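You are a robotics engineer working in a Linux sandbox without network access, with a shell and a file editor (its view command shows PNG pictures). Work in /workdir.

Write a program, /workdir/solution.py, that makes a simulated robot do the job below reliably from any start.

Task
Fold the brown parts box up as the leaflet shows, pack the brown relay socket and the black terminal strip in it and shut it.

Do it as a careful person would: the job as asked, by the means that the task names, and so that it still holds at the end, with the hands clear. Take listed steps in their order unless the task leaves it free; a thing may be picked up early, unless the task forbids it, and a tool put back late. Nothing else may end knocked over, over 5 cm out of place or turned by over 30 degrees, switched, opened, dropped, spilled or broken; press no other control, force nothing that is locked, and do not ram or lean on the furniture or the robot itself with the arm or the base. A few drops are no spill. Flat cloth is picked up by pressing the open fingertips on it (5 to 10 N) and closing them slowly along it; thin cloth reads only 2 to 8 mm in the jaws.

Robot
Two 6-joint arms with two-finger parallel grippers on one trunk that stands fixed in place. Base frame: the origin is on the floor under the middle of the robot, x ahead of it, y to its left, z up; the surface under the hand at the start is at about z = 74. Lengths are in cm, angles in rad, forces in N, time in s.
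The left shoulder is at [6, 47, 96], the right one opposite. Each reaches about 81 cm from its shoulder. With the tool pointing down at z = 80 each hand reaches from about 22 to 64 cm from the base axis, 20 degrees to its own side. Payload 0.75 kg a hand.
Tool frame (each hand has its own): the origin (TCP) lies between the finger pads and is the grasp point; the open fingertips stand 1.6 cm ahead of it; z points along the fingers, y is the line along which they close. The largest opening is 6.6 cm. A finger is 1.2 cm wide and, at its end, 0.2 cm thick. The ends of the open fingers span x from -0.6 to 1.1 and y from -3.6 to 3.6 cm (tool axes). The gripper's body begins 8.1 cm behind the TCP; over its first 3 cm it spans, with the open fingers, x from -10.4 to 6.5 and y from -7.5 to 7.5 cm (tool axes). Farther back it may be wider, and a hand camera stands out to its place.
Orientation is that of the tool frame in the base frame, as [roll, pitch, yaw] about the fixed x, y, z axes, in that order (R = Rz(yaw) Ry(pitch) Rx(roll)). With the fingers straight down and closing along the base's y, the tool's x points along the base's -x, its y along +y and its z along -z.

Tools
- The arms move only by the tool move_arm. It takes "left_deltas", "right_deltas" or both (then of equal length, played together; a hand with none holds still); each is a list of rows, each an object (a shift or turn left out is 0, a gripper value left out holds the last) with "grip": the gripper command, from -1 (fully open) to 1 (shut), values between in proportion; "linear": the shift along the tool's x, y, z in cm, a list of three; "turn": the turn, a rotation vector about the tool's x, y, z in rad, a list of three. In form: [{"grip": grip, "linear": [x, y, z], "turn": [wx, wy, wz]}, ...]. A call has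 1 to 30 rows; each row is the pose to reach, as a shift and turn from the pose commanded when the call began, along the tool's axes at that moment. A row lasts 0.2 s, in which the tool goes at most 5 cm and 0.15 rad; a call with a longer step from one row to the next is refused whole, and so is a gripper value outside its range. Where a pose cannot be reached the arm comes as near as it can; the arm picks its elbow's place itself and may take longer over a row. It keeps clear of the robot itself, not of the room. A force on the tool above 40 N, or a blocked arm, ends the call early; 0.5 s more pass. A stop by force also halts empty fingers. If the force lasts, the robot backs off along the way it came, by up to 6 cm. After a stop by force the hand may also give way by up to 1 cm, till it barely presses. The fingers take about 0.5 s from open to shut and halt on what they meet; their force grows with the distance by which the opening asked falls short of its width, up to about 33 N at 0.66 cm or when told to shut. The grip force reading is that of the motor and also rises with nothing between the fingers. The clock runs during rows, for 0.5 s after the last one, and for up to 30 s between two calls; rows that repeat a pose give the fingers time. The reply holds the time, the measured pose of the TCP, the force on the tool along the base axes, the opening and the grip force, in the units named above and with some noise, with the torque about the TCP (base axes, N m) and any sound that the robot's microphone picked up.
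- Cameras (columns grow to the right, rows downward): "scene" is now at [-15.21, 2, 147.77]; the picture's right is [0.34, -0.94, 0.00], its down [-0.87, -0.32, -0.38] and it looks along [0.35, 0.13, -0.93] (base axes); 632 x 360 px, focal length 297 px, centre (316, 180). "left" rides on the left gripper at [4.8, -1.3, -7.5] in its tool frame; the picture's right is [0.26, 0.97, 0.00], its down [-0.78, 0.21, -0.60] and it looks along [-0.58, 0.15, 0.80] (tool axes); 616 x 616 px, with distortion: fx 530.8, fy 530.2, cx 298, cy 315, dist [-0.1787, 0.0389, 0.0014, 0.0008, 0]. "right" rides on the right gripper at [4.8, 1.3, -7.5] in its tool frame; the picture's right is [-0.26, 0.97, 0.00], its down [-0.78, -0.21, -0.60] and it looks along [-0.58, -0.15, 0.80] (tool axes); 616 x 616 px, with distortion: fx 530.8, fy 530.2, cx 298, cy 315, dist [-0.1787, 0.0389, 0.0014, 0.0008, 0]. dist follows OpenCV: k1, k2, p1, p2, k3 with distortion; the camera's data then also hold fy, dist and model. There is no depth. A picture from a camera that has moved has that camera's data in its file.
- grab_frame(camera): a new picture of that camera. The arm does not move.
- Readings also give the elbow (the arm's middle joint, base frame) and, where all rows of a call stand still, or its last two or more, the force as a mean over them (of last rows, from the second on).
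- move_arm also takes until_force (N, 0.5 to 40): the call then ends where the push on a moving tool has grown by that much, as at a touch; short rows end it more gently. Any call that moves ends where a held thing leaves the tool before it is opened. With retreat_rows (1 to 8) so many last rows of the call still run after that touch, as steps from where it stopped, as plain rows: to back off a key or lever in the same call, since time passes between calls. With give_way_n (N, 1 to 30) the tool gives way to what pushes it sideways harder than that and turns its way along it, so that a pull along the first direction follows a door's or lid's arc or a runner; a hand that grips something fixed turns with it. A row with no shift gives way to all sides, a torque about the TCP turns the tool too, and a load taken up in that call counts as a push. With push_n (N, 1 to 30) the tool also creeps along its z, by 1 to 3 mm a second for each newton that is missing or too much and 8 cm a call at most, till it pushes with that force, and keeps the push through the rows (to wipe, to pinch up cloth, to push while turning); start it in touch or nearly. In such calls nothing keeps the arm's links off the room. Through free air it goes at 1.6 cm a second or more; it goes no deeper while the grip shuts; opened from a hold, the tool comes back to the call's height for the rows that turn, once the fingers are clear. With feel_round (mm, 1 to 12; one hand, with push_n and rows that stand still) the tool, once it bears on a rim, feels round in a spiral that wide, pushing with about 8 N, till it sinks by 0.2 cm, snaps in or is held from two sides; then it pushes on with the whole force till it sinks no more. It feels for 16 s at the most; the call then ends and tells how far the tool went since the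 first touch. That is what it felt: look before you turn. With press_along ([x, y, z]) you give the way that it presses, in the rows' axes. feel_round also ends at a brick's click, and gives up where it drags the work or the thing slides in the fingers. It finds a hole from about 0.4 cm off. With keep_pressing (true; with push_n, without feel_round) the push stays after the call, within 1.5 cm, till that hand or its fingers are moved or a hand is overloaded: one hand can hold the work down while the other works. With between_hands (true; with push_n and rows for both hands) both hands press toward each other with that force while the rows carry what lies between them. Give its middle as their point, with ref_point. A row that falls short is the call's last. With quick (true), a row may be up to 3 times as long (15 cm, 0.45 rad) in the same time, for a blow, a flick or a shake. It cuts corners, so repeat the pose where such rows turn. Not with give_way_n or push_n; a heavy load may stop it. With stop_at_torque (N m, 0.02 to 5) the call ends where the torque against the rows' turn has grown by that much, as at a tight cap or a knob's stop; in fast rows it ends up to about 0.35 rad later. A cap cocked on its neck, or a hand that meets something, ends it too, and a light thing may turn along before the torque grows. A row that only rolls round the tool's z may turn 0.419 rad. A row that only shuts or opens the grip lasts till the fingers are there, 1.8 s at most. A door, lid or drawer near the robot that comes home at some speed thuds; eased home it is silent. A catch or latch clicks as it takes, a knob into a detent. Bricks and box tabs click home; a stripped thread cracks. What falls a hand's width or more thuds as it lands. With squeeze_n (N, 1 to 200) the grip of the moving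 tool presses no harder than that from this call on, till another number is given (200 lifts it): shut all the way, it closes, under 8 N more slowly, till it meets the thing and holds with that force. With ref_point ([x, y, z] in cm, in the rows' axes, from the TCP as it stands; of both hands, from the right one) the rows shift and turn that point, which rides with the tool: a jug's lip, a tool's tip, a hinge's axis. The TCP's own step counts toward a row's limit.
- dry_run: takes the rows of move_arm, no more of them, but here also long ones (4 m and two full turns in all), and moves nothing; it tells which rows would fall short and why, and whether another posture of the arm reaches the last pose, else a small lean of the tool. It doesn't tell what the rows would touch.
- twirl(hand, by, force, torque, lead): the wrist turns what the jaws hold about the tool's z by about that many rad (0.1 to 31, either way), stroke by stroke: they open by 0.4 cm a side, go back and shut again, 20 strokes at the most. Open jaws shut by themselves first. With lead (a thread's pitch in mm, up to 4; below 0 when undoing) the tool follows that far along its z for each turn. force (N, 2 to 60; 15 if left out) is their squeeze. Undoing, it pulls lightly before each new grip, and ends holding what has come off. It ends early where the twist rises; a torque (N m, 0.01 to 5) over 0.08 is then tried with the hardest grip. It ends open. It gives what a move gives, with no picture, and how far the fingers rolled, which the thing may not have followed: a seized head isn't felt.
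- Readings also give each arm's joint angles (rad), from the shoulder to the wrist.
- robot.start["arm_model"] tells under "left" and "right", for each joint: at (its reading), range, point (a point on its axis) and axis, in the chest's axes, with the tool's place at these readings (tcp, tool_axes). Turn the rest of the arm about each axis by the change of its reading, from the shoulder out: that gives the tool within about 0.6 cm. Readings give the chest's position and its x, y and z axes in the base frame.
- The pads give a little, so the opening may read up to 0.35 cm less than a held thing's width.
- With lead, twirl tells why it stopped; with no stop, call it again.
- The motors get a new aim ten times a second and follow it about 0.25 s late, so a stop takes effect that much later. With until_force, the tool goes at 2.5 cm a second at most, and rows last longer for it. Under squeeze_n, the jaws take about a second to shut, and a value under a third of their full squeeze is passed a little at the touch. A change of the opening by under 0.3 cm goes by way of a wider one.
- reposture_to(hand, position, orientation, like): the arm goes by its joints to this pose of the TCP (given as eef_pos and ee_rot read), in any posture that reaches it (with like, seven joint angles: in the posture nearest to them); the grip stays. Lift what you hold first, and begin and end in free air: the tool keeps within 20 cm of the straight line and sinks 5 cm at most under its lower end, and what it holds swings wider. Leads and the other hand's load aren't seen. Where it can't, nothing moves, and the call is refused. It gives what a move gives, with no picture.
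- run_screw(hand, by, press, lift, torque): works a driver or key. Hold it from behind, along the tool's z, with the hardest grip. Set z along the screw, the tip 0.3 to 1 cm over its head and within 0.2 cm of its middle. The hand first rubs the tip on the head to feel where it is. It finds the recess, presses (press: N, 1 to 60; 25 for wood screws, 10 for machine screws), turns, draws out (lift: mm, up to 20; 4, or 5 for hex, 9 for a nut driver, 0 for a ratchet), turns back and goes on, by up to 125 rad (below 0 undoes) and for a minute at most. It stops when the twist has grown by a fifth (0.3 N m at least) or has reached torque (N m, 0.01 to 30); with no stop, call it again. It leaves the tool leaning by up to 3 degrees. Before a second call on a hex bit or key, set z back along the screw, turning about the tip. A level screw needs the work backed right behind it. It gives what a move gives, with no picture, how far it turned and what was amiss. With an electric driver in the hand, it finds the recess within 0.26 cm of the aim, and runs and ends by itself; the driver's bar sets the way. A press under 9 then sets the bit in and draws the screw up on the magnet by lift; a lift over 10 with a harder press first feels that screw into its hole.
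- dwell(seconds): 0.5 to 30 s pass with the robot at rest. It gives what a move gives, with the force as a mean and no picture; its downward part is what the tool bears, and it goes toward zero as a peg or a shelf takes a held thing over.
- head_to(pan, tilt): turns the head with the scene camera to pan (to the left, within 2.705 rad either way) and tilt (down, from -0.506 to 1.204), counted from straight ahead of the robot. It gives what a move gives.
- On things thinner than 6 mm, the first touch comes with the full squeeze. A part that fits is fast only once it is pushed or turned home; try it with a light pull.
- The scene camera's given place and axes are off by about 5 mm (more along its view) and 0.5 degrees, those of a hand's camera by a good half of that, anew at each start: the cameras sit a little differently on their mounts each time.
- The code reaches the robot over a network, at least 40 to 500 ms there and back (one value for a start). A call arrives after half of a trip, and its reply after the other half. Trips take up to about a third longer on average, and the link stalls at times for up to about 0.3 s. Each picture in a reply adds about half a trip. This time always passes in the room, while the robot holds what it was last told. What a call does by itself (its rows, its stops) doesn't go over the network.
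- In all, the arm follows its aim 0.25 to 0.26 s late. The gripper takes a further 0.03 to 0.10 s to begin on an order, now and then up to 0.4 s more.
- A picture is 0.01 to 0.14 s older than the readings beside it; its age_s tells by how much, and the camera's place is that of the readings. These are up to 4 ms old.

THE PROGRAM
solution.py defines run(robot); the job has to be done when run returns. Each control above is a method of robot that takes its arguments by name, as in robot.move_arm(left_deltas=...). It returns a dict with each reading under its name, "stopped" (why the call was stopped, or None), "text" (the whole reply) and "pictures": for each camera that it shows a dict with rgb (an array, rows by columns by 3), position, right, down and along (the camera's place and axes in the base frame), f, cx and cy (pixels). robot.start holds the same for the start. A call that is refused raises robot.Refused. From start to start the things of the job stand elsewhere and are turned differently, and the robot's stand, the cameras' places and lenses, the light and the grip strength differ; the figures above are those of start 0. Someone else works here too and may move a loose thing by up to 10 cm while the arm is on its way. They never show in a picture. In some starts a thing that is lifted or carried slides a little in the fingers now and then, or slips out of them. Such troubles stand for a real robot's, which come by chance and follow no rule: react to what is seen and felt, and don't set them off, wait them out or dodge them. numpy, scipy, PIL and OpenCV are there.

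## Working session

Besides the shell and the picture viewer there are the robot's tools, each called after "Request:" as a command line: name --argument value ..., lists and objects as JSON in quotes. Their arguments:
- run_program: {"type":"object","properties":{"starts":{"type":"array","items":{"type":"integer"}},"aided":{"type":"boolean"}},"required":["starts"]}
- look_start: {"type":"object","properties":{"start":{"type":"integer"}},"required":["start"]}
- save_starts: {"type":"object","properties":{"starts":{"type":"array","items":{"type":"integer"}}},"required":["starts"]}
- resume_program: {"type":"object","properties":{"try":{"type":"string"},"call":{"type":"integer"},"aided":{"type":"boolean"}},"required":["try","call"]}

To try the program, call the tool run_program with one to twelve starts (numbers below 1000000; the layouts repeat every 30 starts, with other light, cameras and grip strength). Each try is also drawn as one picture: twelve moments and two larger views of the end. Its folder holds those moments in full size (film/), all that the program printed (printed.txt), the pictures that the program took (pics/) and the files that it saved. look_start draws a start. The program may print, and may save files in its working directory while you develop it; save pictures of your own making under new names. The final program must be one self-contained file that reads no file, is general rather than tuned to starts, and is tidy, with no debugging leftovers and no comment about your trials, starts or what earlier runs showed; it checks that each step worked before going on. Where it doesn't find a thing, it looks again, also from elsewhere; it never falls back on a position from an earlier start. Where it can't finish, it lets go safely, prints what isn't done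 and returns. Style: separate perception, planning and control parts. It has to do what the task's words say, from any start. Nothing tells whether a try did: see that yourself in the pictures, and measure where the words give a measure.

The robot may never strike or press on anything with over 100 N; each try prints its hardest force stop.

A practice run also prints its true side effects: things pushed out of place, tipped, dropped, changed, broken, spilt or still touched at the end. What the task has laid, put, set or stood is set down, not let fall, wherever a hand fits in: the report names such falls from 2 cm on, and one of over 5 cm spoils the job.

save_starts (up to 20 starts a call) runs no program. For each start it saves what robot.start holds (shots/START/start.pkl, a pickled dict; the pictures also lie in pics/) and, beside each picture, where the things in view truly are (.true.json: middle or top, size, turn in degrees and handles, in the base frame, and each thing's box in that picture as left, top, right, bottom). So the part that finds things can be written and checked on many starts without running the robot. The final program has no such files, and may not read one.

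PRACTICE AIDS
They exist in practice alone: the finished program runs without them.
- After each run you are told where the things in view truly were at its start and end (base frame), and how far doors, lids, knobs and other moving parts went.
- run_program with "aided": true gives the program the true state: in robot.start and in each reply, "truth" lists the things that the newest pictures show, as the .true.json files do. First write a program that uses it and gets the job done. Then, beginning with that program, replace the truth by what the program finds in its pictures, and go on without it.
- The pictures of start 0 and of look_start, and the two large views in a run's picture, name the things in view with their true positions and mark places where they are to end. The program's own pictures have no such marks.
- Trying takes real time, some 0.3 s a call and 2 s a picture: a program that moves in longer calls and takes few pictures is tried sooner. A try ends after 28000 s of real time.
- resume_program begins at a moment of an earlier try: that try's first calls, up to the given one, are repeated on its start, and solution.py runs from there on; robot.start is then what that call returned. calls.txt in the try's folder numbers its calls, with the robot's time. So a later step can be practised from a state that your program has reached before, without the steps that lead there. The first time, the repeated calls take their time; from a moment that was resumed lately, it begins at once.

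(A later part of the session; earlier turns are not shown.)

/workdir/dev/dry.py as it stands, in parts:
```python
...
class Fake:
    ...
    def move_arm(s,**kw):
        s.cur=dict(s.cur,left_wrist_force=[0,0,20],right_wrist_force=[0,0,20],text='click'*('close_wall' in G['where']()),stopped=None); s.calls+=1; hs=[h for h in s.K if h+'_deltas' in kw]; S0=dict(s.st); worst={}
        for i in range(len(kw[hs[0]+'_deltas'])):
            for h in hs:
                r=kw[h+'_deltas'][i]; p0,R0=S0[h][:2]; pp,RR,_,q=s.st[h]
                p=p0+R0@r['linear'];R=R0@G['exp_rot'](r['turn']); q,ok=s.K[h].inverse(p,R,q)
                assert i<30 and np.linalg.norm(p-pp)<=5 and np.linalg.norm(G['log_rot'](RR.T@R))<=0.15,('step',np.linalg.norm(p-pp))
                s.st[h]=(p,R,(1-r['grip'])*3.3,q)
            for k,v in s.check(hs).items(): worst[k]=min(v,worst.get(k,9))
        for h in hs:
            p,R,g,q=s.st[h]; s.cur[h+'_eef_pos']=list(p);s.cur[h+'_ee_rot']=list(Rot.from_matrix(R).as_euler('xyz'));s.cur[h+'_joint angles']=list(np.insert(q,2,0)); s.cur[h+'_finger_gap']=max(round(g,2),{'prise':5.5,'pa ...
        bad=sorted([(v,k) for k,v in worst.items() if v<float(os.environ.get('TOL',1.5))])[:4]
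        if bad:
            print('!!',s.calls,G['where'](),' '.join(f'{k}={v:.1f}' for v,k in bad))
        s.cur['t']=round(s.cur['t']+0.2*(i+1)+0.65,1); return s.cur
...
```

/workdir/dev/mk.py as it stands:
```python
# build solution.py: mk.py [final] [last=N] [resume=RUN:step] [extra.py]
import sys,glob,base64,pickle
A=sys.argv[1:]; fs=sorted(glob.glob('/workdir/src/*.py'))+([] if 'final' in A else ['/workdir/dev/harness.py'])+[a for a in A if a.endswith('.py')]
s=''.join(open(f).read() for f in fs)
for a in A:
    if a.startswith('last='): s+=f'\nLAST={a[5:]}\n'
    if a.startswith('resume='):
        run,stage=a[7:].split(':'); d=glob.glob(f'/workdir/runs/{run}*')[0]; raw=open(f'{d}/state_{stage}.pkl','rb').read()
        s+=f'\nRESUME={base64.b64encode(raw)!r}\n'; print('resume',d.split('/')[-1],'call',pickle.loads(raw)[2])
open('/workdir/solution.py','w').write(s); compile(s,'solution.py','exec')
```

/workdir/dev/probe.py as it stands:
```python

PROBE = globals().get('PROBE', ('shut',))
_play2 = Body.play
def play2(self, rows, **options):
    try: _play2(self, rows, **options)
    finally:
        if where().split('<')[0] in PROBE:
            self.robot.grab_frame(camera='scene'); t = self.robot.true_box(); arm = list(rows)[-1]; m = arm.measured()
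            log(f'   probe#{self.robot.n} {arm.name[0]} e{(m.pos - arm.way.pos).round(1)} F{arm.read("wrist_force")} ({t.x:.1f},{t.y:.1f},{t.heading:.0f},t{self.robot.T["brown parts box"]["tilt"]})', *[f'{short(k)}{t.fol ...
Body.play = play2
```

```bash
cd /workdir; cat src/b_perception.py
```

```text
# ======================================================================
# Perception
# ======================================================================

UNSEEN = (-1, -1, -1)      # the colour of what a picture does not show


def warmth(rgb):
    return (rgb[..., 0] - rgb[..., 2]) / (rgb[..., 0] + rgb[..., 2] + 20)


def redness(rgb):
    return (rgb[..., 0] - rgb[..., 1]) / (rgb[..., 0] + rgb[..., 1] + 20)


def yellowness(rgb):
    return (rgb[..., 1] - rgb[..., 2]) / (rgb[..., 1] + rgb[..., 2] + 20)


def is_card(rgb):
    return warmth(rgb) > 0.09


def is_table(rgb):
    return redness(rgb) < -0.075


def white_balance(rgb):
    """Gains that give the green table its true colour."""
    rgb = rgb.astype(np.float32)
    table = rgb[(redness(rgb) < -0.08) & (rgb[..., 1] > rgb[..., 2]) & (rgb[..., 1] > 60) & (rgb[..., 1] < 245)]
    if len(table) < 2000:
        return None
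    return np.float32([0.728, 1.0, 0.862]) / np.median(table / table[:, 1:2], axis=0)


class View:
    """A picture and the place of its camera. kin and joints are those of the arm that carries it."""

    def __init__(self, camera, picture, gains, kin=None, joints=None):
        self.camera, self.kin, self.joints = camera, kin, joints
        self.rgb = cv2.GaussianBlur(picture['rgb'].astype(np.float32) * gains, (0, 0), 1.0 if kin else 0.5)
        self.focal = np.array([picture['f'], picture.get('fy', picture['f'])])
        self.centre = np.array([picture['cx'], picture['cy']])
        self.dist = picture.get('dist', np.zeros(5))
        axes = np.column_stack([picture['right'], picture['down'], picture['along']])
        self.reported = self.pos, self.rot = np.array(picture['position'], float), nearest_rot(axes)

    def hide_fingers(self, gap):
        """Blank out the hand's own fingers, which mirror the colours around them."""
        tcp, rot = self.kin.chain(self.joints)[:2]
        for side in (1, -1):
            corners = [(x, side * y, 1.8 - back) for back in (0, 3, 5) for x in (-0.4 - 0.41 * back, 1.0 + 0.26 * back)
                       for y in (gap / 2 - 0.2, gap / 2 + 0.5 + 0.45 * back)]
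            cv2.fillConvexPoly(self.rgb, cv2.convexHull(np.int32(self.project(corners @ rot.T + tcp))), UNSEEN)

    def correct(self, errors):
        """Place the camera, given how it sits on its mount (6 numbers) and its arm's joint offsets (6)."""
        pos, rot = self.reported
        if self.kin:
            read, true = self.kin.chain(self.joints), self.kin.chain(self.joints + errors[6:])
            spin = true[1] @ read[1].T
            pos, rot = true[0] + spin @ (pos - read[0]), spin @ rot
        self.pos, self.rot = pos + rot @ errors[:3], rot @ exp_rot(errors[3:6])
        return self

    def project(self, points):
        local = (points - self.pos) @ self.rot
        x, y = np.moveaxis(np.clip(local[..., :2] / np.maximum(local[..., 2:], 0.1), -5, 5), -1, 0)
        k1, k2, p1, p2, _ = self.dist
        r2 = np.minimum(x * x + y * y, 1.5)
        radial = 1 + k1 * r2 + k2 * r2 * r2
        bent = [x * radial + 2 * p1 * x * y + p2 * (r2 + 2 * x * x), y * radial + p1 * (r2 + 2 * y * y) + 2 * p2 * x * y]
        return np.stack(bent, -1) * self.focal + self.centre

    def colours(self, pixels):
        """The picture's colours at these pixels."""
        flat = pixels.reshape(len(pixels), -1, 2).astype(np.float32)
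        return cv2.remap(self.rgb, flat, None, cv2.INTER_LINEAR, borderValue=UNSEEN).reshape(pixels.shape[:-1] + (3,))


class Outline:
    """The panels' edges in short straight pieces, in flat coordinates."""

    def __init__(self):
        self.names, self.bounds, pieces = list(PANELS), [], []
        for index, name in enumerate(self.names):
            corners = np.array([(u, w, 0.0) for u, w in PANELS[name][3]])
            normals = []
            for a, b in zip(corners, np.roll(corners, -1, axis=0)):
                out = unit(np.cross(b - a, UP))
                normals.append(out * np.sign(out @ (a - corners.mean(axis=0))))
                count = math.ceil(np.linalg.norm(b - a) / 1.8)
                pieces += [(index, a + (k + 0.5) / count * (b - a), (b - a) / count / 2, normals[-1]) for k in range(count)]
            self.bounds.append((np.array(normals), np.sum(np.array(normals) * corners, axis=1)))
        self.panel, self.middle, self.half, self.out = (np.array(column) for column in zip(*pieces))

    def borne_by(self, crease):
        """The pieces that move with a crease."""
        names = {crease}
        for name, (parent, *_) in PANELS.items():
            if parent in names:
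                names.add(name)
        return np.flatnonzero(np.isin(self.panel, [self.names.index(name) for name in names]))

    def frames(self, box):
        frames = box.frames()
        return [np.array([frames[name][k] for name in self.names]) for k in (0, 1)]

    def first_hit(self, frames, eye, points, own):
        """How far each point stands before the first other panel in its line of sight (negative: behind)."""
        rays, nearest, clearance = points - eye, np.full(len(points), np.inf), np.full(len(points), np.inf)
        for index, (rot, shift, (normals, limits)) in enumerate(zip(*frames, self.bounds)):
            start, local = (eye - shift) @ rot, rays @ rot
            depth = -start[2] / np.where(np.abs(local[:, 2]) < 1e-6, 1e-6, local[:, 2])
            hit = np.all((start + depth[:, None] * local) @ normals.T < limits, axis=1)
            hit &= (depth > 0) & (depth < nearest) & (own != index)
            nearest[hit], clearance[hit] = depth[hit], ((depth - 1) * np.abs(local[:, 2]))[hit]
        return clearance


OUTLINE = Outline()


class Edges:
    """The pieces of outline that a view should show, and what it does show within reach (cm) of each."""

    STEPS = np.arange(-21, 22)

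    def __init__(self, view, box, reach, pieces=None):
        self.view = view
        frames = OUTLINE.frames(box)
        pieces = np.arange(len(OUTLINE.panel)) if pieces is None else pieces
        panel = OUTLINE.panel[pieces]
        rot = frames[0][panel]
        point, half, out = (np.einsum('nij,nj->ni', rot, v[pieces]) for v in (OUTLINE.middle, OUTLINE.half, OUTLINE.out))
        point = point + frames[1][panel]
        across = np.cross(half, point - view.pos)
        length = np.linalg.norm(across, axis=1) / np.linalg.norm(point - view.pos, axis=1)
        across *= (np.sign(np.sum(across * out, axis=1)) / np.linalg.norm(across, axis=1))[:, None]
        beside = OUTLINE.first_hit(frames, view.pos, point + 0.7 * across, panel)
        rim = np.isinf(beside)
        face = CARD / 2 * np.sign(np.sum(across * rot[:, :, 2], axis=1)) * rim
        point = point + face[:, None] * rot[:, :, 2]
        depth = (point - view.pos) @ view.rot[:, 2]
        pixel = view.project(point)
        shown = ((OUTLINE.first_hit(frames, view.pos, point, panel) > -0.25) & (beside > 0.9) & (length > 0.2) & (depth > 4)
                 & np.all((pixel > 0) & (pixel < view.rgb.shape[1::-1]), axis=1))
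        self.panel, self.rim, self.length = panel[shown], rim[shown], length[shown]
        self.flat = (OUTLINE.middle[pieces] + face[:, None] * UP)[shown]
        self.grain = depth[shown] / view.focal[0]
        self.found, self.support = np.zeros(shown.sum(), bool), np.zeros(shown.sum())
        self.planes = np.zeros((shown.sum(), 3))
        if shown.any():
            self.search(point[shown], half[shown], across[shown], reach)

    def search(self, point, half, across, reach):
        view, step = self.view, np.maximum(self.grain / 2, reach / 16)
        line = view.project(point[:, None] + np.linspace(-0.8, 0.8, 6)[:, None] * half[:, None])
        way = view.project(point + step[:, None] * across) - view.project(point)
        rgb = view.colours(line[:, :, None] + self.STEPS[:, None] * way[:, None, None])
        card, table, rgb = is_card(rgb).mean(axis=1) > 0.6, is_table(rgb).mean(axis=1) > 0.8, rgb.mean(axis=1)
        inside, before, after, outside = np.s_[:, :-10], np.s_[:, 3:-7], np.s_[:, 7:-3], np.s_[:, 10:]
        brown, light = rgb[..., 0] - rgb[..., 2], rgb.sum(axis=2)
        behind = table[outside] | (~card[outside] & (rgb[outside][..., 2] > np.maximum(rgb[inside][..., 0], 150)))
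        rim = (brown[before] - brown[after]) / (light[inside] + 30) / 0.06 * behind
        seam = np.abs(light[before] - light[after]) / (light[before] + light[after] + 30) / 0.06 * card[outside]
        offset = self.STEPS[5:-5] * step[:, None]
        strength = np.maximum(np.where(self.rim[:, None], rim, seam) * card[inside], 0)
        best = np.argmax(strength * np.exp(-(offset / reach) ** 2), axis=1)[:, None]
        near = np.clip(best + np.arange(-2, 3), 0, offset.shape[1] - 1)
        weight = np.take_along_axis(strength, near, 1) ** 3 + 1e-9
        offset = np.sum(np.take_along_axis(offset, near, 1) * weight, axis=1) / weight.sum(axis=1)
        strength = np.minimum(np.take_along_axis(strength, best, 1)[:, 0], 1)
        self.found = (strength > 0.45) & (np.abs(offset) < reach) & (self.rim | (reach < 1))
        planes = np.cross(half, point + offset[:, None] * across - view.pos)
        self.planes = planes / np.linalg.norm(planes, axis=1)[:, None] @ view.rot
        against = np.where(self.rim, np.maximum(table[:, 15], 0.5 * card[:, 27]), np.maximum(table[:, 15], 0.3 * card[:, 21]))
        agree = strength * np.exp(-(offset / reach) ** 2) * np.where(self.rim, 1.0, 0.7) * self.found
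        self.support = self.length * np.where(self.found, agree, -against)

    def misses(self, frames):
        """How far (cm) each found piece lies from the edge in the picture."""
        panel = self.panel[self.found]
        point = np.einsum('nij,nj->ni', frames[0][panel], self.flat[self.found]) + frames[1][panel]
        return np.sum((point - self.view.pos) @ self.view.rot * self.planes[self.found], axis=1)

    def noise(self):
        return (np.where(self.rim, 0.07, 0.25) + 0.4 * self.grain)[self.found]


def adjust(model, spread, views, reaches):
    """The parameters (and their uncertainty) that lay the outline on the views' edges.

    model(x) returns the box and may move the views' cameras; spread is how far x may lie from zero.
    """
    x = np.zeros(len(spread))
    for reach in reaches:
        box = model(x)
        edges = [Edges(view, box, reach) for view in views]
        noise = np.concatenate([e.noise() for e in edges])

        def misses(x):
            frames = OUTLINE.frames(model(x))
            return np.concatenate([e.misses(frames) for e in edges])

        miss = misses(x)
        slope = np.column_stack([(misses(x + nudge) - miss) / 0.01 for nudge in np.diag(0.01 * spread)])
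        move = np.zeros(len(x))
        for share in (0.7, 0.5, 0.35, 0.25, 0.25):
            weight = 1 / (noise * (1 + ((miss + slope @ move) / (share * reach + noise)) ** 2)) ** 2
            normal = slope.T * weight @ slope + np.eye(len(x))
            move = -np.linalg.solve(normal, slope.T @ (weight * miss) + x / spread)
        x = x + move * spread
    return x, spread * np.sqrt(np.diag(np.linalg.inv(normal)))


def agreement(box, views):
    """The share of the outline in sight that the views bear out, and its length (cm)."""
    support = np.concatenate([Edges(view, box, 0.6).support for view in views])
    length = 2 * np.abs(support).sum()
    return 2 * support.clip(0).sum() / (length + 1e-6), length


def sweep(box, views, ranges):
    """The box with some creases set to the angles, within their ranges, that the views bear out best."""
    pieces = np.unique(np.concatenate([OUTLINE.borne_by(name) for name in ranges]))
    grid = np.meshgrid(*[np.arange(low, high + 0.1, step) for low, high, step in ranges.values()])
    trials = [box.folded(dict(zip(ranges, angles))) for angles in np.reshape(grid, (len(ranges), -1)).T]
    return max(trials, key=lambda trial: sum(Edges(view, trial, 0.5, pieces).support.sum() for view in views))


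def fit(box, views, play):
    """The box moved and bent a little to match the views; play: crease -> how far it may be off."""
    def model(x):
        folds = {name: box.folds[name] + change for name, change in zip(play, x[3:])}
        return box.placed(box.x + x[0], box.y + x[1], box.heading + x[2]).folded(folds)

    return model(adjust(model, np.array([1.0, 1.0, 4.0, *play.values()]), views, (1.6, 0.8, 0.5, 0.4))[0])


class Map:
    """A square of a level, as a view shows it."""

    def __init__(self, view, centre, half, scale, z):
        self.view, self.centre, self.scale, self.z = view, np.array(centre[:2], float), scale, z
        self.steps = np.arange(-int(half * scale), int(half * scale) + 1) / scale
        self.x, self.y = np.meshgrid(centre[0] + self.steps, centre[1] + self.steps, indexing='ij')
        self.rgb = view.colours(view.project(np.stack([self.x, self.y, np.full_like(self.x, z)], -1)))

    def cover(self, bodies):
        """The cells that these convex bodies (each a set of corners) hide from the camera."""
        mask = np.zeros(self.x.shape, np.uint8)
        for corners in bodies:
            rays = corners - self.view.pos
            shadow = (self.view.pos + rays * (self.z - self.view.pos[2]) / rays[:, 2:])[:, :2]
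            cells = (shadow - self.centre - self.steps[0])[:, ::-1] * self.scale
            cv2.fillConvexPoly(mask, cv2.convexHull(np.int32(cells * 16)), 1, shift=4)
        return mask

    def spread(self, mask, by):
        """A mask grown (or shrunk) by so many cm."""
        disc = cv2.getStructuringElement(cv2.MORPH_ELLIPSE, (2 * round(abs(by) * self.scale) + 1,) * 2)
        return cv2.dilate(mask, disc) if by > 0 else cv2.erode(mask, disc)

    def close(self, mask, by):
        return self.spread(self.spread(mask, by), -by)

    def match(self, evidence, bodies, reach, fringe):
        """The best score of bodies shifted by up to reach (cm), with evidence under them and none around; the shift."""
        shape = cv2.GaussianBlur(np.float32(self.cover(bodies)), (0, 0), 0.7)
        cut = int(reach * self.scale)
        pattern = (shape - 0.5 * (self.spread(shape, fringe) - shape))[cut:-cut, cut:-cut]
        scores = cv2.matchTemplate(evidence, pattern, cv2.TM_CCORR) / self.scale ** 2
        return scores.max(), (np.array(np.unravel_index(np.argmax(scores), scores.shape)) - cut) / self.scale


def locate(box, view, reach, headings):
    """The box at the place within reach (cm), and the heading, where it covers most brown and least green."""
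    table = Map(view, box.origin, reach + 45, 1.5, TABLE)
    brown = np.float32(is_card(table.rgb)) - 1.5 * np.float32(is_table(table.rgb))
    matches = [(*table.match(brown, box.placed(box.x, box.y, h).corners(), reach, 2), h) for h in headings]
    _, shift, heading = max(matches, key=lambda match: match[0])
    return box.placed(box.x + shift[0], box.y + shift[1], heading)


def track(box, views, doubts):
    """The box as the views show it, or None. The first view is the head's.

    Each doubt gives ranges (low, high, step) for creases that may have changed; the others keep their angles.
    """
    doubtful = [name for ranges in doubts for name in ranges]
    play = {name: 3.0 for name, angle in box.folds.items() if abs(angle) > 3} | dict.fromkeys(doubtful, 5.0)

    def refine(box):
        box = fit(box, views, {})
        for ranges in doubts:
            box = sweep(box, views, ranges)
        return fit(box, views, play)

    found = refine(box)
    if agreement(found, views[:1])[0] < 0.88:
        other = refine(locate(box, views[0], 14, box.heading + np.arange(-44, 45, 4)))
        found = max(found, other, key=lambda b: sum(Edges(view, b, 0.6).support.sum() for view in views))
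    share, length = agreement(found, views)
    if share < 0.7 or length < 25:
        return None
    return box.placed(found.x, found.y, found.heading).folded({name: found.folds[name] for name in doubtful})


class Surroundings:
    """The order board and the table's near edge, from a view of the head with the arms out of the way."""

    def __init__(self, view, box):
        table = Map(view, (45, -5), 50, 2, TABLE + 0.5)
        pale = np.uint8((warmth(table.rgb) > 0.06) & (table.rgb[..., 1] > 60))
        pale[table.spread(table.cover(box.corners()), 1) > 0] = 0
        pale = cv2.morphologyEx(pale, cv2.MORPH_OPEN, np.ones((3, 3), np.uint8)) > 0
        self.board = np.column_stack([table.x[pale], table.y[pale]])
        green = is_table(table.rgb) & (table.rgb[..., 1] > 0.55 * np.median(table.rgb[is_table(table.rgb), 1]))
        starts = table.x[np.argmax(green, axis=0), 0]
        free = ~table.cover(box.corners())[np.argmax(green, axis=0) - 2, np.arange(len(starts))].astype(bool)
        lanes = free & green.any(axis=0) & (np.abs(table.y[0] + 22) < 32)
        self.edge = float(np.median(starts[lanes]))

    def room(self, low, high):
        """The y up to which the table is free between two values of x."""
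        x, y = self.board.T
        return float(y[(x > low) & (x < high) & (y > -10)].min(initial=np.inf))


def split(ground, blob, solid):
    """A blob too large for one part, cut in two along the line that crosses the fewest solid cells."""
    if blob.sum() < 34 * ground.scale ** 2:
        return [blob]
    cuts = []
    for angle in range(0, 180, 10):
        along = ground.x * cos(angle) + ground.y * sin(angle)
        cuts += [(np.sum(np.abs(along[blob & solid] - at) < 0.3), along > at)
                 for at in np.percentile(along[blob], np.arange(28, 73, 2))]
    crossed, beyond = min(cuts, key=lambda cut: cut[0])
    return [blob & beyond, blob & ~beyond] if crossed < 0.6 * 3.6 * ground.scale ** 2 else [blob]


def find_parts(view, centre, half, scale):
    """The colourless things of a part's size that stand free on the table, the board or the card."""
    height = 1.4
    ground = Map(view, centre, half, scale, TABLE + 1 + height / 2)
    colour = cv2.GaussianBlur(np.ptp(ground.rgb, axis=2), (0, 0), 0.1 * scale)
    seen = ground.spread(np.uint8(ground.rgb[..., 0] >= 0), -0.2) > 0
    plain = (colour < 0.6 * ground.close(colour, 3.5)) & (yellowness(ground.rgb) < 0.11) & ~is_table(ground.rgb) & seen
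    count, labels = cv2.connectedComponents(ground.spread(ground.spread(ground.close(np.uint8(plain), 0.4), -0.6), 0.6))
    blobs = [labels == label for label in range(1, count) if 4.5 < np.sum(labels == label) / scale ** 2 < 70]
    taken = ground.spread(np.uint8(sum(blobs, np.zeros(labels.shape))), 0.4) > 0
    light = np.log(ground.rgb[..., 1] + 30)
    slope = cv2.Sobel(light, cv2.CV_32F, 0, 1) + 1j * cv2.Sobel(light, cv2.CV_32F, 1, 0)
    parts = []
    for blob in [piece for blob in blobs for piece in split(ground, blob, plain)]:
        near = ground.spread(np.uint8(blob), 0.4) > 0
        ring = ground.rgb[(ground.spread(np.uint8(blob), 1.4) > 0) & ~taken]
        if np.mean((is_table(ring) | (warmth(ring) > 0.06)) & (ring[:, 1] > 40)) < 0.85:
            continue
        heading = np.degrees(np.angle(np.sum((slope ** 4 / (np.abs(slope) ** 2 + 1e-6))[near]))) / 4
        axes = turn(UP, heading)[:2, :2]
        low, high = np.percentile(np.column_stack([ground.x[blob], ground.y[blob]]) @ axes, (4, 96), axis=0)
        ray = np.r_[axes @ (low + high) / 2, ground.z] - view.pos
        level = TABLE + (0 if np.mean(is_table(ring)) > 0.75 else 1)
        middle = view.pos + ray * (level + height / 2 - view.pos[2]) / ray[2]
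        size = (high - low) / 0.92 - 0.6 * height * np.abs(ray[:2] @ axes / ray[2])
        parts.append(Part(middle, level, heading + 90 * (size[1] > size[0]), np.sort(size)[::-1]))
    return parts


def is_there(view, part):
    """Whether a close view still shows something colourless in the middle of the part's place."""
    spots = np.reshape(np.meshgrid(*[np.linspace(-0.25, 0.25, 7) * size for size in part.size], [1.0]), (3, -1)).T
    rgb = view.colours(view.project(spots @ turn(UP, part.heading).T + part.foot))
    rgb = rgb[rgb[:, 0] >= 0]
    return len(rgb) < 10 or np.mean((yellowness(rgb) < 0.11) & ~is_table(rgb)) > 0.65


class Eyes:
    """The three cameras, with what is known of their errors."""

    SPREAD = {'scene': np.r_[0.5, 0.5, 0.9, np.radians([0.5] * 3)],
              'left': np.r_[[0.25] * 3, np.radians([0.3] * 3 + [2.5] * 6)],
              'right': np.r_[[0.25] * 3, np.radians([0.3] * 3 + [2.5] * 6)]}

    def __init__(self):
        self.errors = {camera: np.zeros(len(spread)) for camera, spread in self.SPREAD.items()}
        self.gains = {}

    def view(self, camera, picture, kin=None, joints=None, gap=None):
        if self.gains.get(camera) is None:
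            self.gains[camera] = white_balance(picture['rgb'])
        gains = np.ones(3, np.float32) if self.gains[camera] is None else self.gains[camera]
        view = View(camera, picture, gains, kin, joints)
        if kin:
            view.hide_fingers(gap)
        return view.correct(self.errors[camera])

    def calibrate(self, box, views):
        """Find the cameras' and the joints' errors from views of the flat blank; returns its place."""
        spread = np.concatenate([[1.5, 1.5, 2.0], *self.SPREAD.values()])
        cuts = 3 + np.cumsum([0] + [len(s) for s in self.SPREAD.values()])

        def model(x):
            self.errors = {camera: x[a:b] for camera, a, b in zip(self.SPREAD, cuts, cuts[1:])}
            for view in views:
                view.correct(self.errors[view.camera])
            return box.placed(box.x + x[0], box.y + x[1], box.heading + x[2])

        return model(adjust(model, spread, views, (5.0, 3.5, 2.0, 1.0, 0.5, 0.3, 0.3))[0])
```

```bash
cd /workdir; python3 dev/mk.py dev/probe.py; TOL=1.0 python3 dev/dry.py 18; TOL=1.0 python3 dev/dry.py 0
```

```text
!! 99 turn_ears r~d405:cam=0.9 r~d405:rail=0.9
!! 100 turn_ears r~d405:rail=0.5
!! 152 swing<fold_wing r~fl:rail=0.0
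!! 153 swing<fold_wing r~fl:rail=0.0
!! 156 swing<fold_wing r~fl:rail=0.0
!! 157 swing<fold_wing r~fl:rail=0.0
!! 194 shut r~li:brk=-0.1 r~li:d405=-0.1 r~li:rail=-0.1 r~li:stalk=-0.1
!! 195 shut r~fl:arm=-0.3 r~li:motor=-0.1 r~fl:motor=-0.1 r~li:rail=-0.1
!! DONE
dry end t 609.4 calls 205
!! 99 turn_ears r~d405:cam=0.9 r~d405:rail=0.9
!! 100 turn_ears r~d405:rail=0.5
!! 152 swing<fold_wing r~fl:rail=0.0
!! 153 swing<fold_wing r~fl:rail=0.0
!! 156 swing<fold_wing r~fl:rail=0.0
!! 157 swing<fold_wing r~fl:rail=0.0
!! 194 shut r~li:brk=-0.1 r~li:d405=-0.1 r~li:rail=-0.1 r~li:stalk=-0.1
!! 195 shut r~fl:arm=-0.3 r~li:motor=-0.1 r~fl:motor=-0.1 r~li:rail=-0.1
!! DONE
dry end t 608.1 calls 205
```

```bash
cd /workdir; sed -i "s|print('!!',s.calls,G\['where'\](),|print('!!',s.calls,G['where'](),LINE(),|" dev/dry.py; sed -i "s|^FOOT=|def LINE():\n    f=sys._getframe()\n    while f:\n        if f.f_code.co_name in vars(G['Job']) and isinstance(f.f_locals.get('self'),G['Job']): return '['+src.split('\\\\n')[f.f_lineno-1].strip()[:50]+']'\n        f=f.f_back\nFOOT=|" dev/dry.py; TOL=1.0 python3 dev/dry.py 0
```

```text
!! 99 turn_ears [arm.go(*plan.swing())] r~d405:cam=0.9 r~d405:rail=0.9
!! 100 turn_ears [arm.go(*plan.leave())] r~d405:rail=0.5
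!! 152 swing<fold_wing [arm.go(*[at(a, gap) for a in np.linspace(begin, to] r~fl:rail=0.0
!! 153 swing<fold_wing [arm.go(at(top - 10, 0.8), *back, at(end, 2.5), dra] r~fl:rail=0.0
!! 156 swing<fold_wing [arm.go(*[at(a, gap) for a in np.linspace(begin, to] r~fl:rail=0.0
!! 157 swing<fold_wing [arm.go(at(top - 10, 0.8), *back, at(end, 2.5), dra] r~fl:rail=0.0
!! 194 shut [right.go(*plan.raise_back(), step=1)] r~li:brk=-0.1 r~li:d405=-0.1 r~li:rail=-0.1 r~li:stalk=-0.1
!! 195 shut [right.go(*plan.lower_lid(), step=0.5)] r~fl:arm=-0.3 r~li:motor=-0.1 r~fl:motor=-0.1 r~li:rail=-0.1
!! DONE
dry end t 608.1 calls 205
```

Request:
run_program --starts '[0,25,27,18,22,4]' --aided true

```text
start 0: the program ran to its end; ended at 672 s after 343 calls; force stops 4, the hardest at 40 N; side effects: none; picture: runs/057_start0/film.png
truly, at the start (base frame, cm): brown parts box middle [29.7, -1.3, 74.1], turned 155.0 degrees; brown relay socket middle [28.6, 37.4, 75.9], turned 48.0 degrees; brown parts box inside top [29.6, -1.5, 74.3], turned 155.0 degrees; black terminal strip middle [35.5, 29.6, 75.9], turned 123.0 degrees; order board middle [32.3, 33.4, 74.5], turned 43.0 degrees; brown parts box front wall middle [34.1, 8.1, 74.1], turned to -0.0 degrees (shut 90.0, open 0.0); brown parts box back wall middle [25.3, -10.8, 74.1], turned to -0.0 degrees (shut 90.0, open 0.0); brown parts box right side middle [18.9, 3.7, 74.1], turned to -0.0 degrees (shut 90.0, open 0.0); brown parts box left side middle [40.5, -6.4, 74.1], turned to -0.0 degrees (shut 90.0, open 0.0); brown parts box wall top middle [35.4, 10.9, 74.1], turned to -0.0 degrees (shut 90.0, open 0.0); brown parts box right front ear middle [23.2, 13.0, 74.1], turned to -0.0 degrees (shut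 90.0, open 0.0); brown parts box inner wall middle [36.7, 13.7, 74.1], turned to -0.0 degrees (shut 90.0, open 0.0); brown parts box left front ear middle [44.8, 2.9, 74.1], turned to -0.0 degrees (shut 90.0, open 0.0); brown parts box left back ear middle [36.1, -15.7, 74.1], turned to 0.0 degrees (shut 90.0, open 0.0); brown parts box lid middle [21.1, -19.8, 74.1], turned to -0.0 degrees (shut 90.0, open 0.0); brown parts box left lid wing middle [30.7, -24.6, 74.1], turned to 0.0 degrees (shut 90.0, open 0.0)
truly, at the end (base frame, cm): brown parts box middle [31.0, -13.0, 74.1], turned 179.0 degrees; brown relay socket middle [28.6, 37.4, 75.9], turned 48.0 degrees; brown parts box inside top [31.0, -13.2, 74.3], turned 179.0 degrees; black terminal strip middle [35.5, 29.6, 75.9], turned 123.0 degrees; brown parts box lid flap middle [30.4, -42.7, 74.2], turned to 0.5 degrees (shut 90.0, open 0.0); order board middle [32.3, 33.4, 74.5], turned 43.0 degrees; brown parts box lid middle [30.6, -33.3, 74.1], turned to -0.0 degrees (shut 90.0, open 0.0); brown parts box left lid wing middle [41.4, -33.9, 74.2], turned to 0.5 degrees (shut 90.0, open 0.0); brown parts box right back ear middle [24.4, -20.4, 77.2], turned to 85.3 degrees (shut 90.0, open 0.0); brown parts box back wall middle [30.8, -23.4, 74.1], turned to 0.0 degrees (shut 90.0, open 0.0); brown parts box left back ear middle [37.0, -20.8, 76.8], turned to 83.2 degrees (shut 90.0, open 0.0); brown parts box right side middle [21.6, -12.8, 76.9], turned to 84.4 degrees (shut 90.0, open 0.0); brown parts box left side middle [40.1, -13.2, 76.9], turned to 91.6 degrees (shut 90.0, open 0.0)
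truly, parts that move: brown parts box front wall turns from 90 (shut) to 0 (open) degrees: -0 at the start, -0.4 to 91 on the way, 52.2 at the end; brown parts box back wall turns from 90 (shut) to 0 (open) degrees: -0 at the start, -1.2 to 3.6 on the way, 0 at the end; brown parts box right side turns from 90 (shut) to 0 (open) degrees: -0 at the start, -0 to 158.2 on the way, 84.4 at the end; brown parts box left side turns from 90 (shut) to 0 (open) degrees: -0 at the start, -0 to 159.1 on the way, 91.6 at the end; brown parts box wall top turns from 90 (shut) to 0 (open) degrees: -0 at the start, -0.2 to 97.4 on the way, 54.4 at the end; brown parts box right front ear turns from 90 (shut) to 0 (open) degrees: -0 at the start, -69.5 to 146.1 on the way, 85.9 at the end; brown parts box inner wall turns from 90 (shut) to 0 (open) degrees: -0 at the start, -0 to 96.3 on the way, 53.2 at the end; brown parts box left front ear turns from 90 (shut) to 0 (open) degrees: -0 at the start, -72.4 to 153.1 on the way, 90.1 at the end
raising a side: it has sprung flat again
rolling the inner wall over: a move ended early: stopped in row 2 (right hand): the force on the tool passed its limit at 40 N (the readings are from after the stop); the commanded pose is now the measured one
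rolling the inner wall over: a move ended early: stopped in row 10 (left hand): the force on the tool passed its limit at 40 N (the readings are from after the stop); the commanded pose is now the measured one
rolling the inner wall over: a move ended early: stopped in row 10 (left hand): the force on the tool passed its limit at 40 N (the readings are from after the stop); the commanded pose is now the measured one
rolling the inner wall over: a move ended early: stopped in row 10 (left hand): the force on the tool passed its limit at 40 N (the readings are from after the stop); the commanded pose is now the measured one
Not done from 7 rolling the inner wall over

start 25: the program ran to its end; ended at 841 s after 321 calls; force stops 0; side effects: none; picture: runs/057_start25/film.png
truly, at the start (base frame, cm): brown parts box middle [40.4, -15.7, 74.1], turned -154.0 degrees; brown relay socket middle [41.4, 28.2, 75.9], turned -75.0 degrees; brown parts box inside top [40.4, -15.9, 74.3], turned -154.0 degrees; black terminal strip middle [31.1, 26.7, 75.9], turned 0.0 degrees; order board middle [36.0, 27.3, 74.5], turned -80.0 degrees; brown parts box right side middle [29.7, -21.0, 74.1], turned to -0.0 degrees (shut 90.0, open 0.0); brown parts box right front ear middle [25.1, -11.8, 74.1], turned to -0.0 degrees (shut 90.0, open 0.0); brown parts box front wall middle [35.7, -6.4, 74.1], turned to -0.0 degrees (shut 90.0, open 0.0); brown parts box wall top middle [34.4, -3.6, 74.1], turned to -0.0 degrees (shut 90.0, open 0.0); brown parts box inner wall middle [33.0, -0.9, 74.1], turned to -0.0 degrees (shut 90.0, open 0.0); brown parts box right back ear middle [34.3, -30.2, 74.1], turned to 0.0 degrees (shut 90.0, open 0.0); brown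 parts box back wall middle [45.0, -25.1, 74.1], turned to -0.0 degrees (shut 90.0, open 0.0); brown parts box left front ear middle [46.5, -1.3, 74.1], turned to -0.0 degrees (shut 90.0, open 0.0); brown parts box left side middle [51.0, -10.4, 74.1], turned to -0.0 degrees (shut 90.0, open 0.0); brown parts box left back ear middle [55.6, -19.6, 74.1], turned to 0.0 degrees (shut 90.0, open 0.0); brown parts box right lid wing middle [39.9, -39.0, 74.1], turned to 0.0 degrees (shut 90.0, open 0.0)
truly, at the end (base frame, cm): brown parts box middle [34.8, -9.2, 74.1], turned 177.0 degrees; brown relay socket middle [41.4, 28.2, 75.9], turned -75.0 degrees; brown parts box inside top [34.8, -9.3, 74.3], turned 177.0 degrees; black terminal strip middle [31.1, 26.7, 75.9], turned 0.0 degrees; brown parts box lid flap middle [33.5, -31.5, 90.1], turned to -21.0 degrees (shut 90.0, open 0.0); brown parts box right lid wing middle [25.3, -23.5, 84.4], turned to 91.5 degrees (shut 90.0, open 0.0); brown parts box lid middle [33.9, -25.6, 82.9], turned to 24.2 degrees (shut 90.0, open 0.0); brown parts box left lid wing middle [43.2, -24.6, 84.3], turned to 75.3 degrees (shut 90.0, open 0.0); order board middle [36.0, 27.3, 74.5], turned -80.0 degrees; brown parts box back wall middle [34.2, -19.2, 75.6], turned to 31.2 degrees (shut 90.0, open 0.0); brown parts box right back ear middle [28.1, -16.4, 76.9], turned to 84.9 degrees (shut 90.0, open 0.0); brown parts box left back ear middle [40.6, -17.0, 76.9], turned to 86.5 degrees (shut 90.0, open 0.0); brown parts box right side middle [25.7, -8.6, 76.9], turned to 89.7 degrees (shut 90.0, open 0.0)
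truly, parts that move: brown parts box right side turns from 90 (shut) to 0 (open) degrees: -0 at the start, -0 to 158.1 on the way, 89.7 at the end; brown parts box right front ear turns from 90 (shut) to 0 (open) degrees: -0 at the start, -69.4 to 146.6 on the way, 89.6 at the end; brown parts box front wall turns from 90 (shut) to 0 (open) degrees: -0 at the start, -1.7 to 90.5 on the way, 89.5 at the end; brown parts box wall top turns from 90 (shut) to 0 (open) degrees: -0 at the start, -0.2 to 97.6 on the way, 94 at the end; brown parts box inner wall turns from 90 (shut) to 0 (open) degrees: -0 at the start, -0 to 109.4 on the way, 85.3 at the end; brown parts box right back ear turns from 90 (shut) to 0 (open) degrees: 0 at the start, -63.4 to 150.7 on the way, 84.9 at the end; brown parts box back wall turns from 90 (shut) to 0 (open) degrees: -0 at the start, -1.6 to 46.7 on the way, 31.2 at the end; brown parts box left front ear turns from 90 (shut) to 0 (open) degrees: -0 at the start, -72.6 to 154.2 on the way, 89.6 at the end
raising a side: it has sprung flat again
Not done from 10 folding a wing

start 27: the program ran to its end; ended at 736 s after 366 calls; force stops 0; side effects: none; picture: runs/057_start27/film.png
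truly, at the start (base frame, cm): brown parts box middle [38.6, -10.6, 74.1], turned -180.0 degrees; brown relay socket middle [45.4, 19.1, 75.9], turned 100.0 degrees; brown parts box inside top [38.6, -10.8, 74.3], turned -180.0 degrees; black terminal strip middle [55.9, 19.8, 75.9], turned 175.0 degrees; brown parts box right side middle [26.6, -10.7, 74.1], turned to -0.0 degrees (shut 90.0, open 0.0); brown parts box front wall middle [38.5, -0.2, 74.1], turned to -0.0 degrees (shut 90.0, open 0.0); brown parts box back wall middle [38.6, -21.0, 74.1], turned to -0.0 degrees (shut 90.0, open 0.0); brown parts box right front ear middle [26.6, -0.5, 74.1], turned to -0.0 degrees (shut 90.0, open 0.0); brown parts box right back ear middle [26.7, -21.0, 74.1], turned to 0.0 degrees (shut 90.0, open 0.0); brown parts box wall top middle [38.5, 2.9, 74.1], turned to -0.0 degrees (shut 90.0, open 0.0); brown parts box left side middle [50.5, -10.5, 74.1], turned to -0.0 degrees (shut 90.0, open 0.0); brown parts box inner wall middle [38.4, 5.9, 74.1], turned to -0.0 degrees (shut 90.0, open 0.0); brown parts box left front ear middle [50.4, -0.3, 74.1], turned to -0.0 degrees (shut 90.0, open 0.0); brown parts box left back ear middle [50.5, -20.8, 74.1], turned to 0.0 degrees (shut 90.0, open 0.0); brown parts box lid middle [38.7, -30.9, 74.1], turned to 0.0 degrees (shut 90.0, open 0.0); brown parts box right lid wing middle [27.9, -31.4, 74.1], turned to 0.0 degrees (shut 90.0, open 0.0)
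truly, at the end (base frame, cm): black terminal strip middle [39.1, -8.7, 75.2], turned 89.0 degrees; brown parts box back wall middle [35.4, -17.0, 76.9], turned to 87.8 degrees (shut 90.0, open 0.0); brown parts box lid middle [35.5, -9.9, 79.4], turned to 94.4 degrees (shut 90.0, open 0.0); order board middle [50.9, 19.6, 74.5], turned 95.0 degrees; brown parts box right side middle [26.4, -9.1, 76.9], turned to 89.8 degrees (shut 90.0, open 0.0)
truly, parts that move: brown parts box right side turns from 90 (shut) to 0 (open) degrees: -0 at the start, -0 to 157.9 on the way, 89.8 at the end; brown parts box front wall turns from 90 (shut) to 0 (open) degrees: -0 at the start, -1.2 to 90.6 on the way, 89.5 at the end; brown parts box back wall turns from 90 (shut) to 0 (open) degrees: -0 at the start, -1.6 to 90.5 on the way, 87.8 at the end; brown parts box right front ear turns from 90 (shut) to 0 (open) degrees: -0 at the start, -68.5 to 146.9 on the way, 89.6 at the end; brown parts box right back ear turns from 90 (shut) to 0 (open) degrees: 0 at the start, -64.5 to 151 on the way, 89.5 at the end; brown parts box wall top turns from 90 (shut) to 0 (open) degrees: -0 at the start, -0.1 to 97.9 on the way, 94.2 at the end; brown parts box left side turns from 90 (shut) to 0 (open) degrees: -0 at the start, -0 to 158.8 on the way, 89.7 at the end; brown parts box inner wall turns from 90 (shut) to 0 (open) degrees: -0 at the start, -0 to 109.7 on the way, 85 at the end
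DONE

start 18: the program ran to its end; ended at 781 s after 400 calls; force stops 0; side effects: none; picture: runs/057_start18/film.png
truly, at the start (base frame, cm): brown parts box middle [29.1, -5.9, 74.1], turned -147.0 degrees; brown relay socket middle [35.1, 24.3, 75.9], turned 98.0 degrees; brown parts box inside top [29.2, -6.1, 74.3], turned -147.0 degrees; black terminal strip middle [45.5, 24.6, 75.9], turned 173.0 degrees; order board middle [40.5, 24.6, 74.5], turned 93.0 degrees; brown parts box left front ear middle [33.6, 9.1, 74.1], turned to -0.0 degrees (shut 90.0, open 0.0); brown parts box front wall middle [23.5, 2.8, 74.1], turned to -0.0 degrees (shut 90.0, open 0.0); brown parts box back wall middle [34.7, -14.7, 74.1], turned to -0.0 degrees (shut 90.0, open 0.0); brown parts box left side middle [39.1, 0.5, 74.1], turned to -0.0 degrees (shut 90.0, open 0.0); brown parts box right side middle [19.0, -12.4, 74.1], turned to -0.0 degrees (shut 90.0, open 0.0); brown parts box wall top middle [21.8, 5.4, 74.1], turned to -0.0 degrees (shut 90.0, open 0.0); brown parts box inner wall middle [20.1, 8.0, 74.1], turned to -0.0 degrees (shut 90.0, open 0.0); brown parts box left back ear middle [44.6, -8.2, 74.1], turned to 0.0 degrees (shut 90.0, open 0.0); brown parts box right back ear middle [24.6, -21.0, 74.1], turned to 0.0 degrees (shut 90.0, open 0.0); brown parts box lid middle [40.0, -23.1, 74.1], turned to 0.0 degrees (shut 90.0, open 0.0); brown parts box left lid wing middle [49.3, -17.5, 74.1], turned to 0.0 degrees (shut 90.0, open 0.0)
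truly, at the end (base frame, cm): black terminal strip middle [39.5, -8.7, 75.2], turned 90.0 degrees; order board middle [40.5, 24.6, 74.5], turned 93.0 degrees; brown parts box lid middle [36.2, -9.6, 79.3], turned to 94.3 degrees (shut 90.0, open 0.0); brown parts box right side middle [27.0, -8.9, 76.9], turned to 89.7 degrees (shut 90.0, open 0.0)
truly, parts that move: brown parts box left front ear turns from 90 (shut) to 0 (open) degrees: -0 at the start, -69.7 to 155 on the way, 89.6 at the end; brown parts box front wall turns from 90 (shut) to 0 (open) degrees: -0 at the start, -2.7 to 90.5 on the way, 89.5 at the end; brown parts box back wall turns from 90 (shut) to 0 (open) degrees: -0 at the start, -1.7 to 90.5 on the way, 88.3 at the end; brown parts box left side turns from 90 (shut) to 0 (open) degrees: -0 at the start, -0 to 158.2 on the way, 89.7 at the end; brown parts box right side turns from 90 (shut) to 0 (open) degrees: -0 at the start, -0 to 157.7 on the way, 89.7 at the end; brown parts box wall top turns from 90 (shut) to 0 (open) degrees: -0 at the start, -0.1 to 98 on the way, 92 at the end; brown parts box inner wall turns from 90 (shut) to 0 (open) degrees: -0 at the start, -0 to 109.4 on the way, 87.2 at the end; brown parts box left back ear turns from 90 (shut) to 0 (open) degrees: 0 at the start, -62.2 to 149.8 on the way, 89.5 at the end
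lining the blank up: the left hand cannot reach
raising a side: it has sprung flat again
DONE

start 22: the program ran to its end; ended at 911 s after 365 calls; force stops 0; side effects: none; picture: runs/057_start22/film.png
truly, at the start (base frame, cm): brown parts box middle [30.9, 0.2, 74.1], turned -175.0 degrees; brown relay socket middle [39.3, 27.1, 75.9], turned 92.0 degrees; brown parts box inside top [30.9, 0.1, 74.3], turned -175.0 degrees; black terminal strip middle [49.7, 26.3, 75.9], turned 167.0 degrees; brown parts box back wall middle [31.8, -10.2, 74.1], turned to -0.0 degrees (shut 90.0, open 0.0); order board middle [44.8, 26.8, 74.5], turned 87.0 degrees; brown parts box left side middle [42.8, 1.2, 74.1], turned to -0.0 degrees (shut 90.0, open 0.0); brown parts box left back ear middle [43.6, -9.0, 74.1], turned to 0.0 degrees (shut 90.0, open 0.0); brown parts box front wall middle [30.1, 10.6, 74.1], turned to -0.0 degrees (shut 90.0, open 0.0); brown parts box lid middle [32.6, -20.0, 74.1], turned to 0.0 degrees (shut 90.0, open 0.0); brown parts box left front ear middle [41.9, 11.4, 74.1], turned to -0.0 degrees (shut 90.0, open 0.0); brown parts box left lid wing middle [43.4, -19.5, 74.1], turned to 0.0 degrees (shut 90.0, open 0.0); brown parts box wall top middle [29.8, 13.7, 74.1], turned to -0.0 degrees (shut 90.0, open 0.0); brown parts box inner wall middle [29.6, 16.7, 74.1], turned to -0.0 degrees (shut 90.0, open 0.0); brown parts box right lid wing middle [21.8, -21.2, 74.1], turned to 0.0 degrees (shut 90.0, open 0.0); box leaflet middle [64.8, -9.8, 87.3], turned -98.0 degrees
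truly, at the end (base frame, cm): black terminal strip middle [38.8, -9.1, 75.2], turned 91.0 degrees; order board middle [44.8, 26.8, 74.5], turned 87.0 degrees; brown parts box lid middle [35.6, -10.0, 79.3], turned to 94.8 degrees (shut 90.0, open 0.0); brown parts box right side middle [26.5, -9.3, 76.9], turned to 89.8 degrees (shut 90.0, open 0.0)
truly, parts that move: brown parts box back wall turns from 90 (shut) to 0 (open) degrees: -0 at the start, -0.5 to 90.5 on the way, 87.9 at the end; brown parts box left side turns from 90 (shut) to 0 (open) degrees: -0 at the start, -0 to 158.6 on the way, 89.7 at the end; brown parts box left back ear turns from 90 (shut) to 0 (open) degrees: 0 at the start, -65.9 to 150.1 on the way, 89.5 at the end; brown parts box front wall turns from 90 (shut) to 0 (open) degrees: -0 at the start, -1.1 to 90.7 on the way, 89.5 at the end; brown parts box lid turns from 90 (shut) to 0 (open) degrees: 0 at the start, -0.4 to 94.9 on the way, 94.8 at the end; brown parts box left front ear turns from 90 (shut) to 0 (open) degrees: -0 at the start, -70.7 to 154.4 on the way, 89.6 at the end; brown parts box left lid wing turns from 90 (shut) to 0 (open) degrees: 0 at the start, 0 to 153.9 on the way, 91.4 at the end; brown parts box wall top turns from 90 (shut) to 0 (open) degrees: -0 at the start, -0.1 to 97.1 on the way, 94 at the end
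DONE

start 4: the program ran to its end; ended at 756 s after 365 calls; force stops 0; side effects: none; picture: runs/057_start4/film.png
truly, at the start (base frame, cm): brown parts box middle [31.4, -14.9, 74.1], turned 161.0 degrees; brown relay socket middle [31.9, 19.6, 75.9], turned 52.0 degrees; brown parts box inside top [31.3, -15.1, 74.3], turned 161.0 degrees; black terminal strip middle [39.4, 12.2, 75.9], turned 127.0 degrees; brown parts box left side middle [42.7, -18.8, 74.1], turned to -0.0 degrees (shut 90.0, open 0.0); brown parts box left back ear middle [39.3, -28.5, 74.1], turned to 0.0 degrees (shut 90.0, open 0.0); brown parts box back wall middle [28.0, -24.8, 74.1], turned to -0.0 degrees (shut 90.0, open 0.0); box leaflet middle [61.9, -18.3, 87.3], turned -91.0 degrees; brown parts box left front ear middle [46.0, -9.2, 74.1], turned to -0.0 degrees (shut 90.0, open 0.0); brown parts box left lid wing middle [34.8, -38.0, 74.1], turned to 0.0 degrees (shut 90.0, open 0.0); brown parts box lid middle [24.7, -34.1, 74.1], turned to -0.0 degrees (shut 90.0, open 0.0); brown parts box front wall middle [34.8, -5.1, 74.1], turned to -0.0 degrees (shut 90.0, open 0.0); order board middle [35.9, 15.8, 74.5], turned 47.0 degrees; brown parts box right side middle [20.2, -11.0, 74.1], turned to -0.0 degrees (shut 90.0, open 0.0); brown parts box right front ear middle [23.5, -1.3, 74.1], turned to -0.0 degrees (shut 90.0, open 0.0); brown parts box wall top middle [35.9, -2.1, 74.1], turned to -0.0 degrees (shut 90.0, open 0.0)
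truly, at the end (base frame, cm): brown relay socket middle [38.9, -8.9, 75.2], turned 0.0 degrees; brown parts box back wall middle [35.4, -16.8, 76.9], turned to 87.8 degrees (shut 90.0, open 0.0); order board middle [35.9, 15.8, 74.5], turned 47.0 degrees; folded blue t-shirt middle [40.2, 74.9, 76.9], turned -179.0 degrees; folded blue t-shirt middle [40.6, 74.3, 74.9], turned 179.0 degrees; brown parts box lid middle [35.5, -9.7, 79.3], turned to 94.6 degrees (shut 90.0, open 0.0); brown parts box right side middle [26.4, -8.8, 76.9], turned to 90.2 degrees (shut 90.0, open 0.0)
truly, parts that move: brown parts box left side turns from 90 (shut) to 0 (open) degrees: -0 at the start, -0 to 159.3 on the way, 89.8 at the end; brown parts box left back ear turns from 90 (shut) to 0 (open) degrees: 0 at the start, -67.5 to 155.2 on the way, 89.5 at the end; brown parts box back wall turns from 90 (shut) to 0 (open) degrees: -0 at the start, -1.1 to 90.5 on the way, 87.8 at the end; brown parts box left front ear turns from 90 (shut) to 0 (open) degrees: -0 at the start, -73 to 153.6 on the way, 89.6 at the end; brown parts box left lid wing turns from 90 (shut) to 0 (open) degrees: 0 at the start, -0.9 to 153.8 on the way, 91.6 at the end; brown parts box lid turns from 90 (shut) to 0 (open) degrees: -0 at the start, -0.4 to 94.6 on the way, 94.6 at the end; brown parts box front wall turns from 90 (shut) to 0 (open) degrees: -0 at the start, -1.7 to 90.8 on the way, 89.5 at the end; brown parts box right side turns from 90 (shut) to 0 (open) degrees: -0 at the start, -0 to 157.9 on the way, 90.2 at the end
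DONE
```

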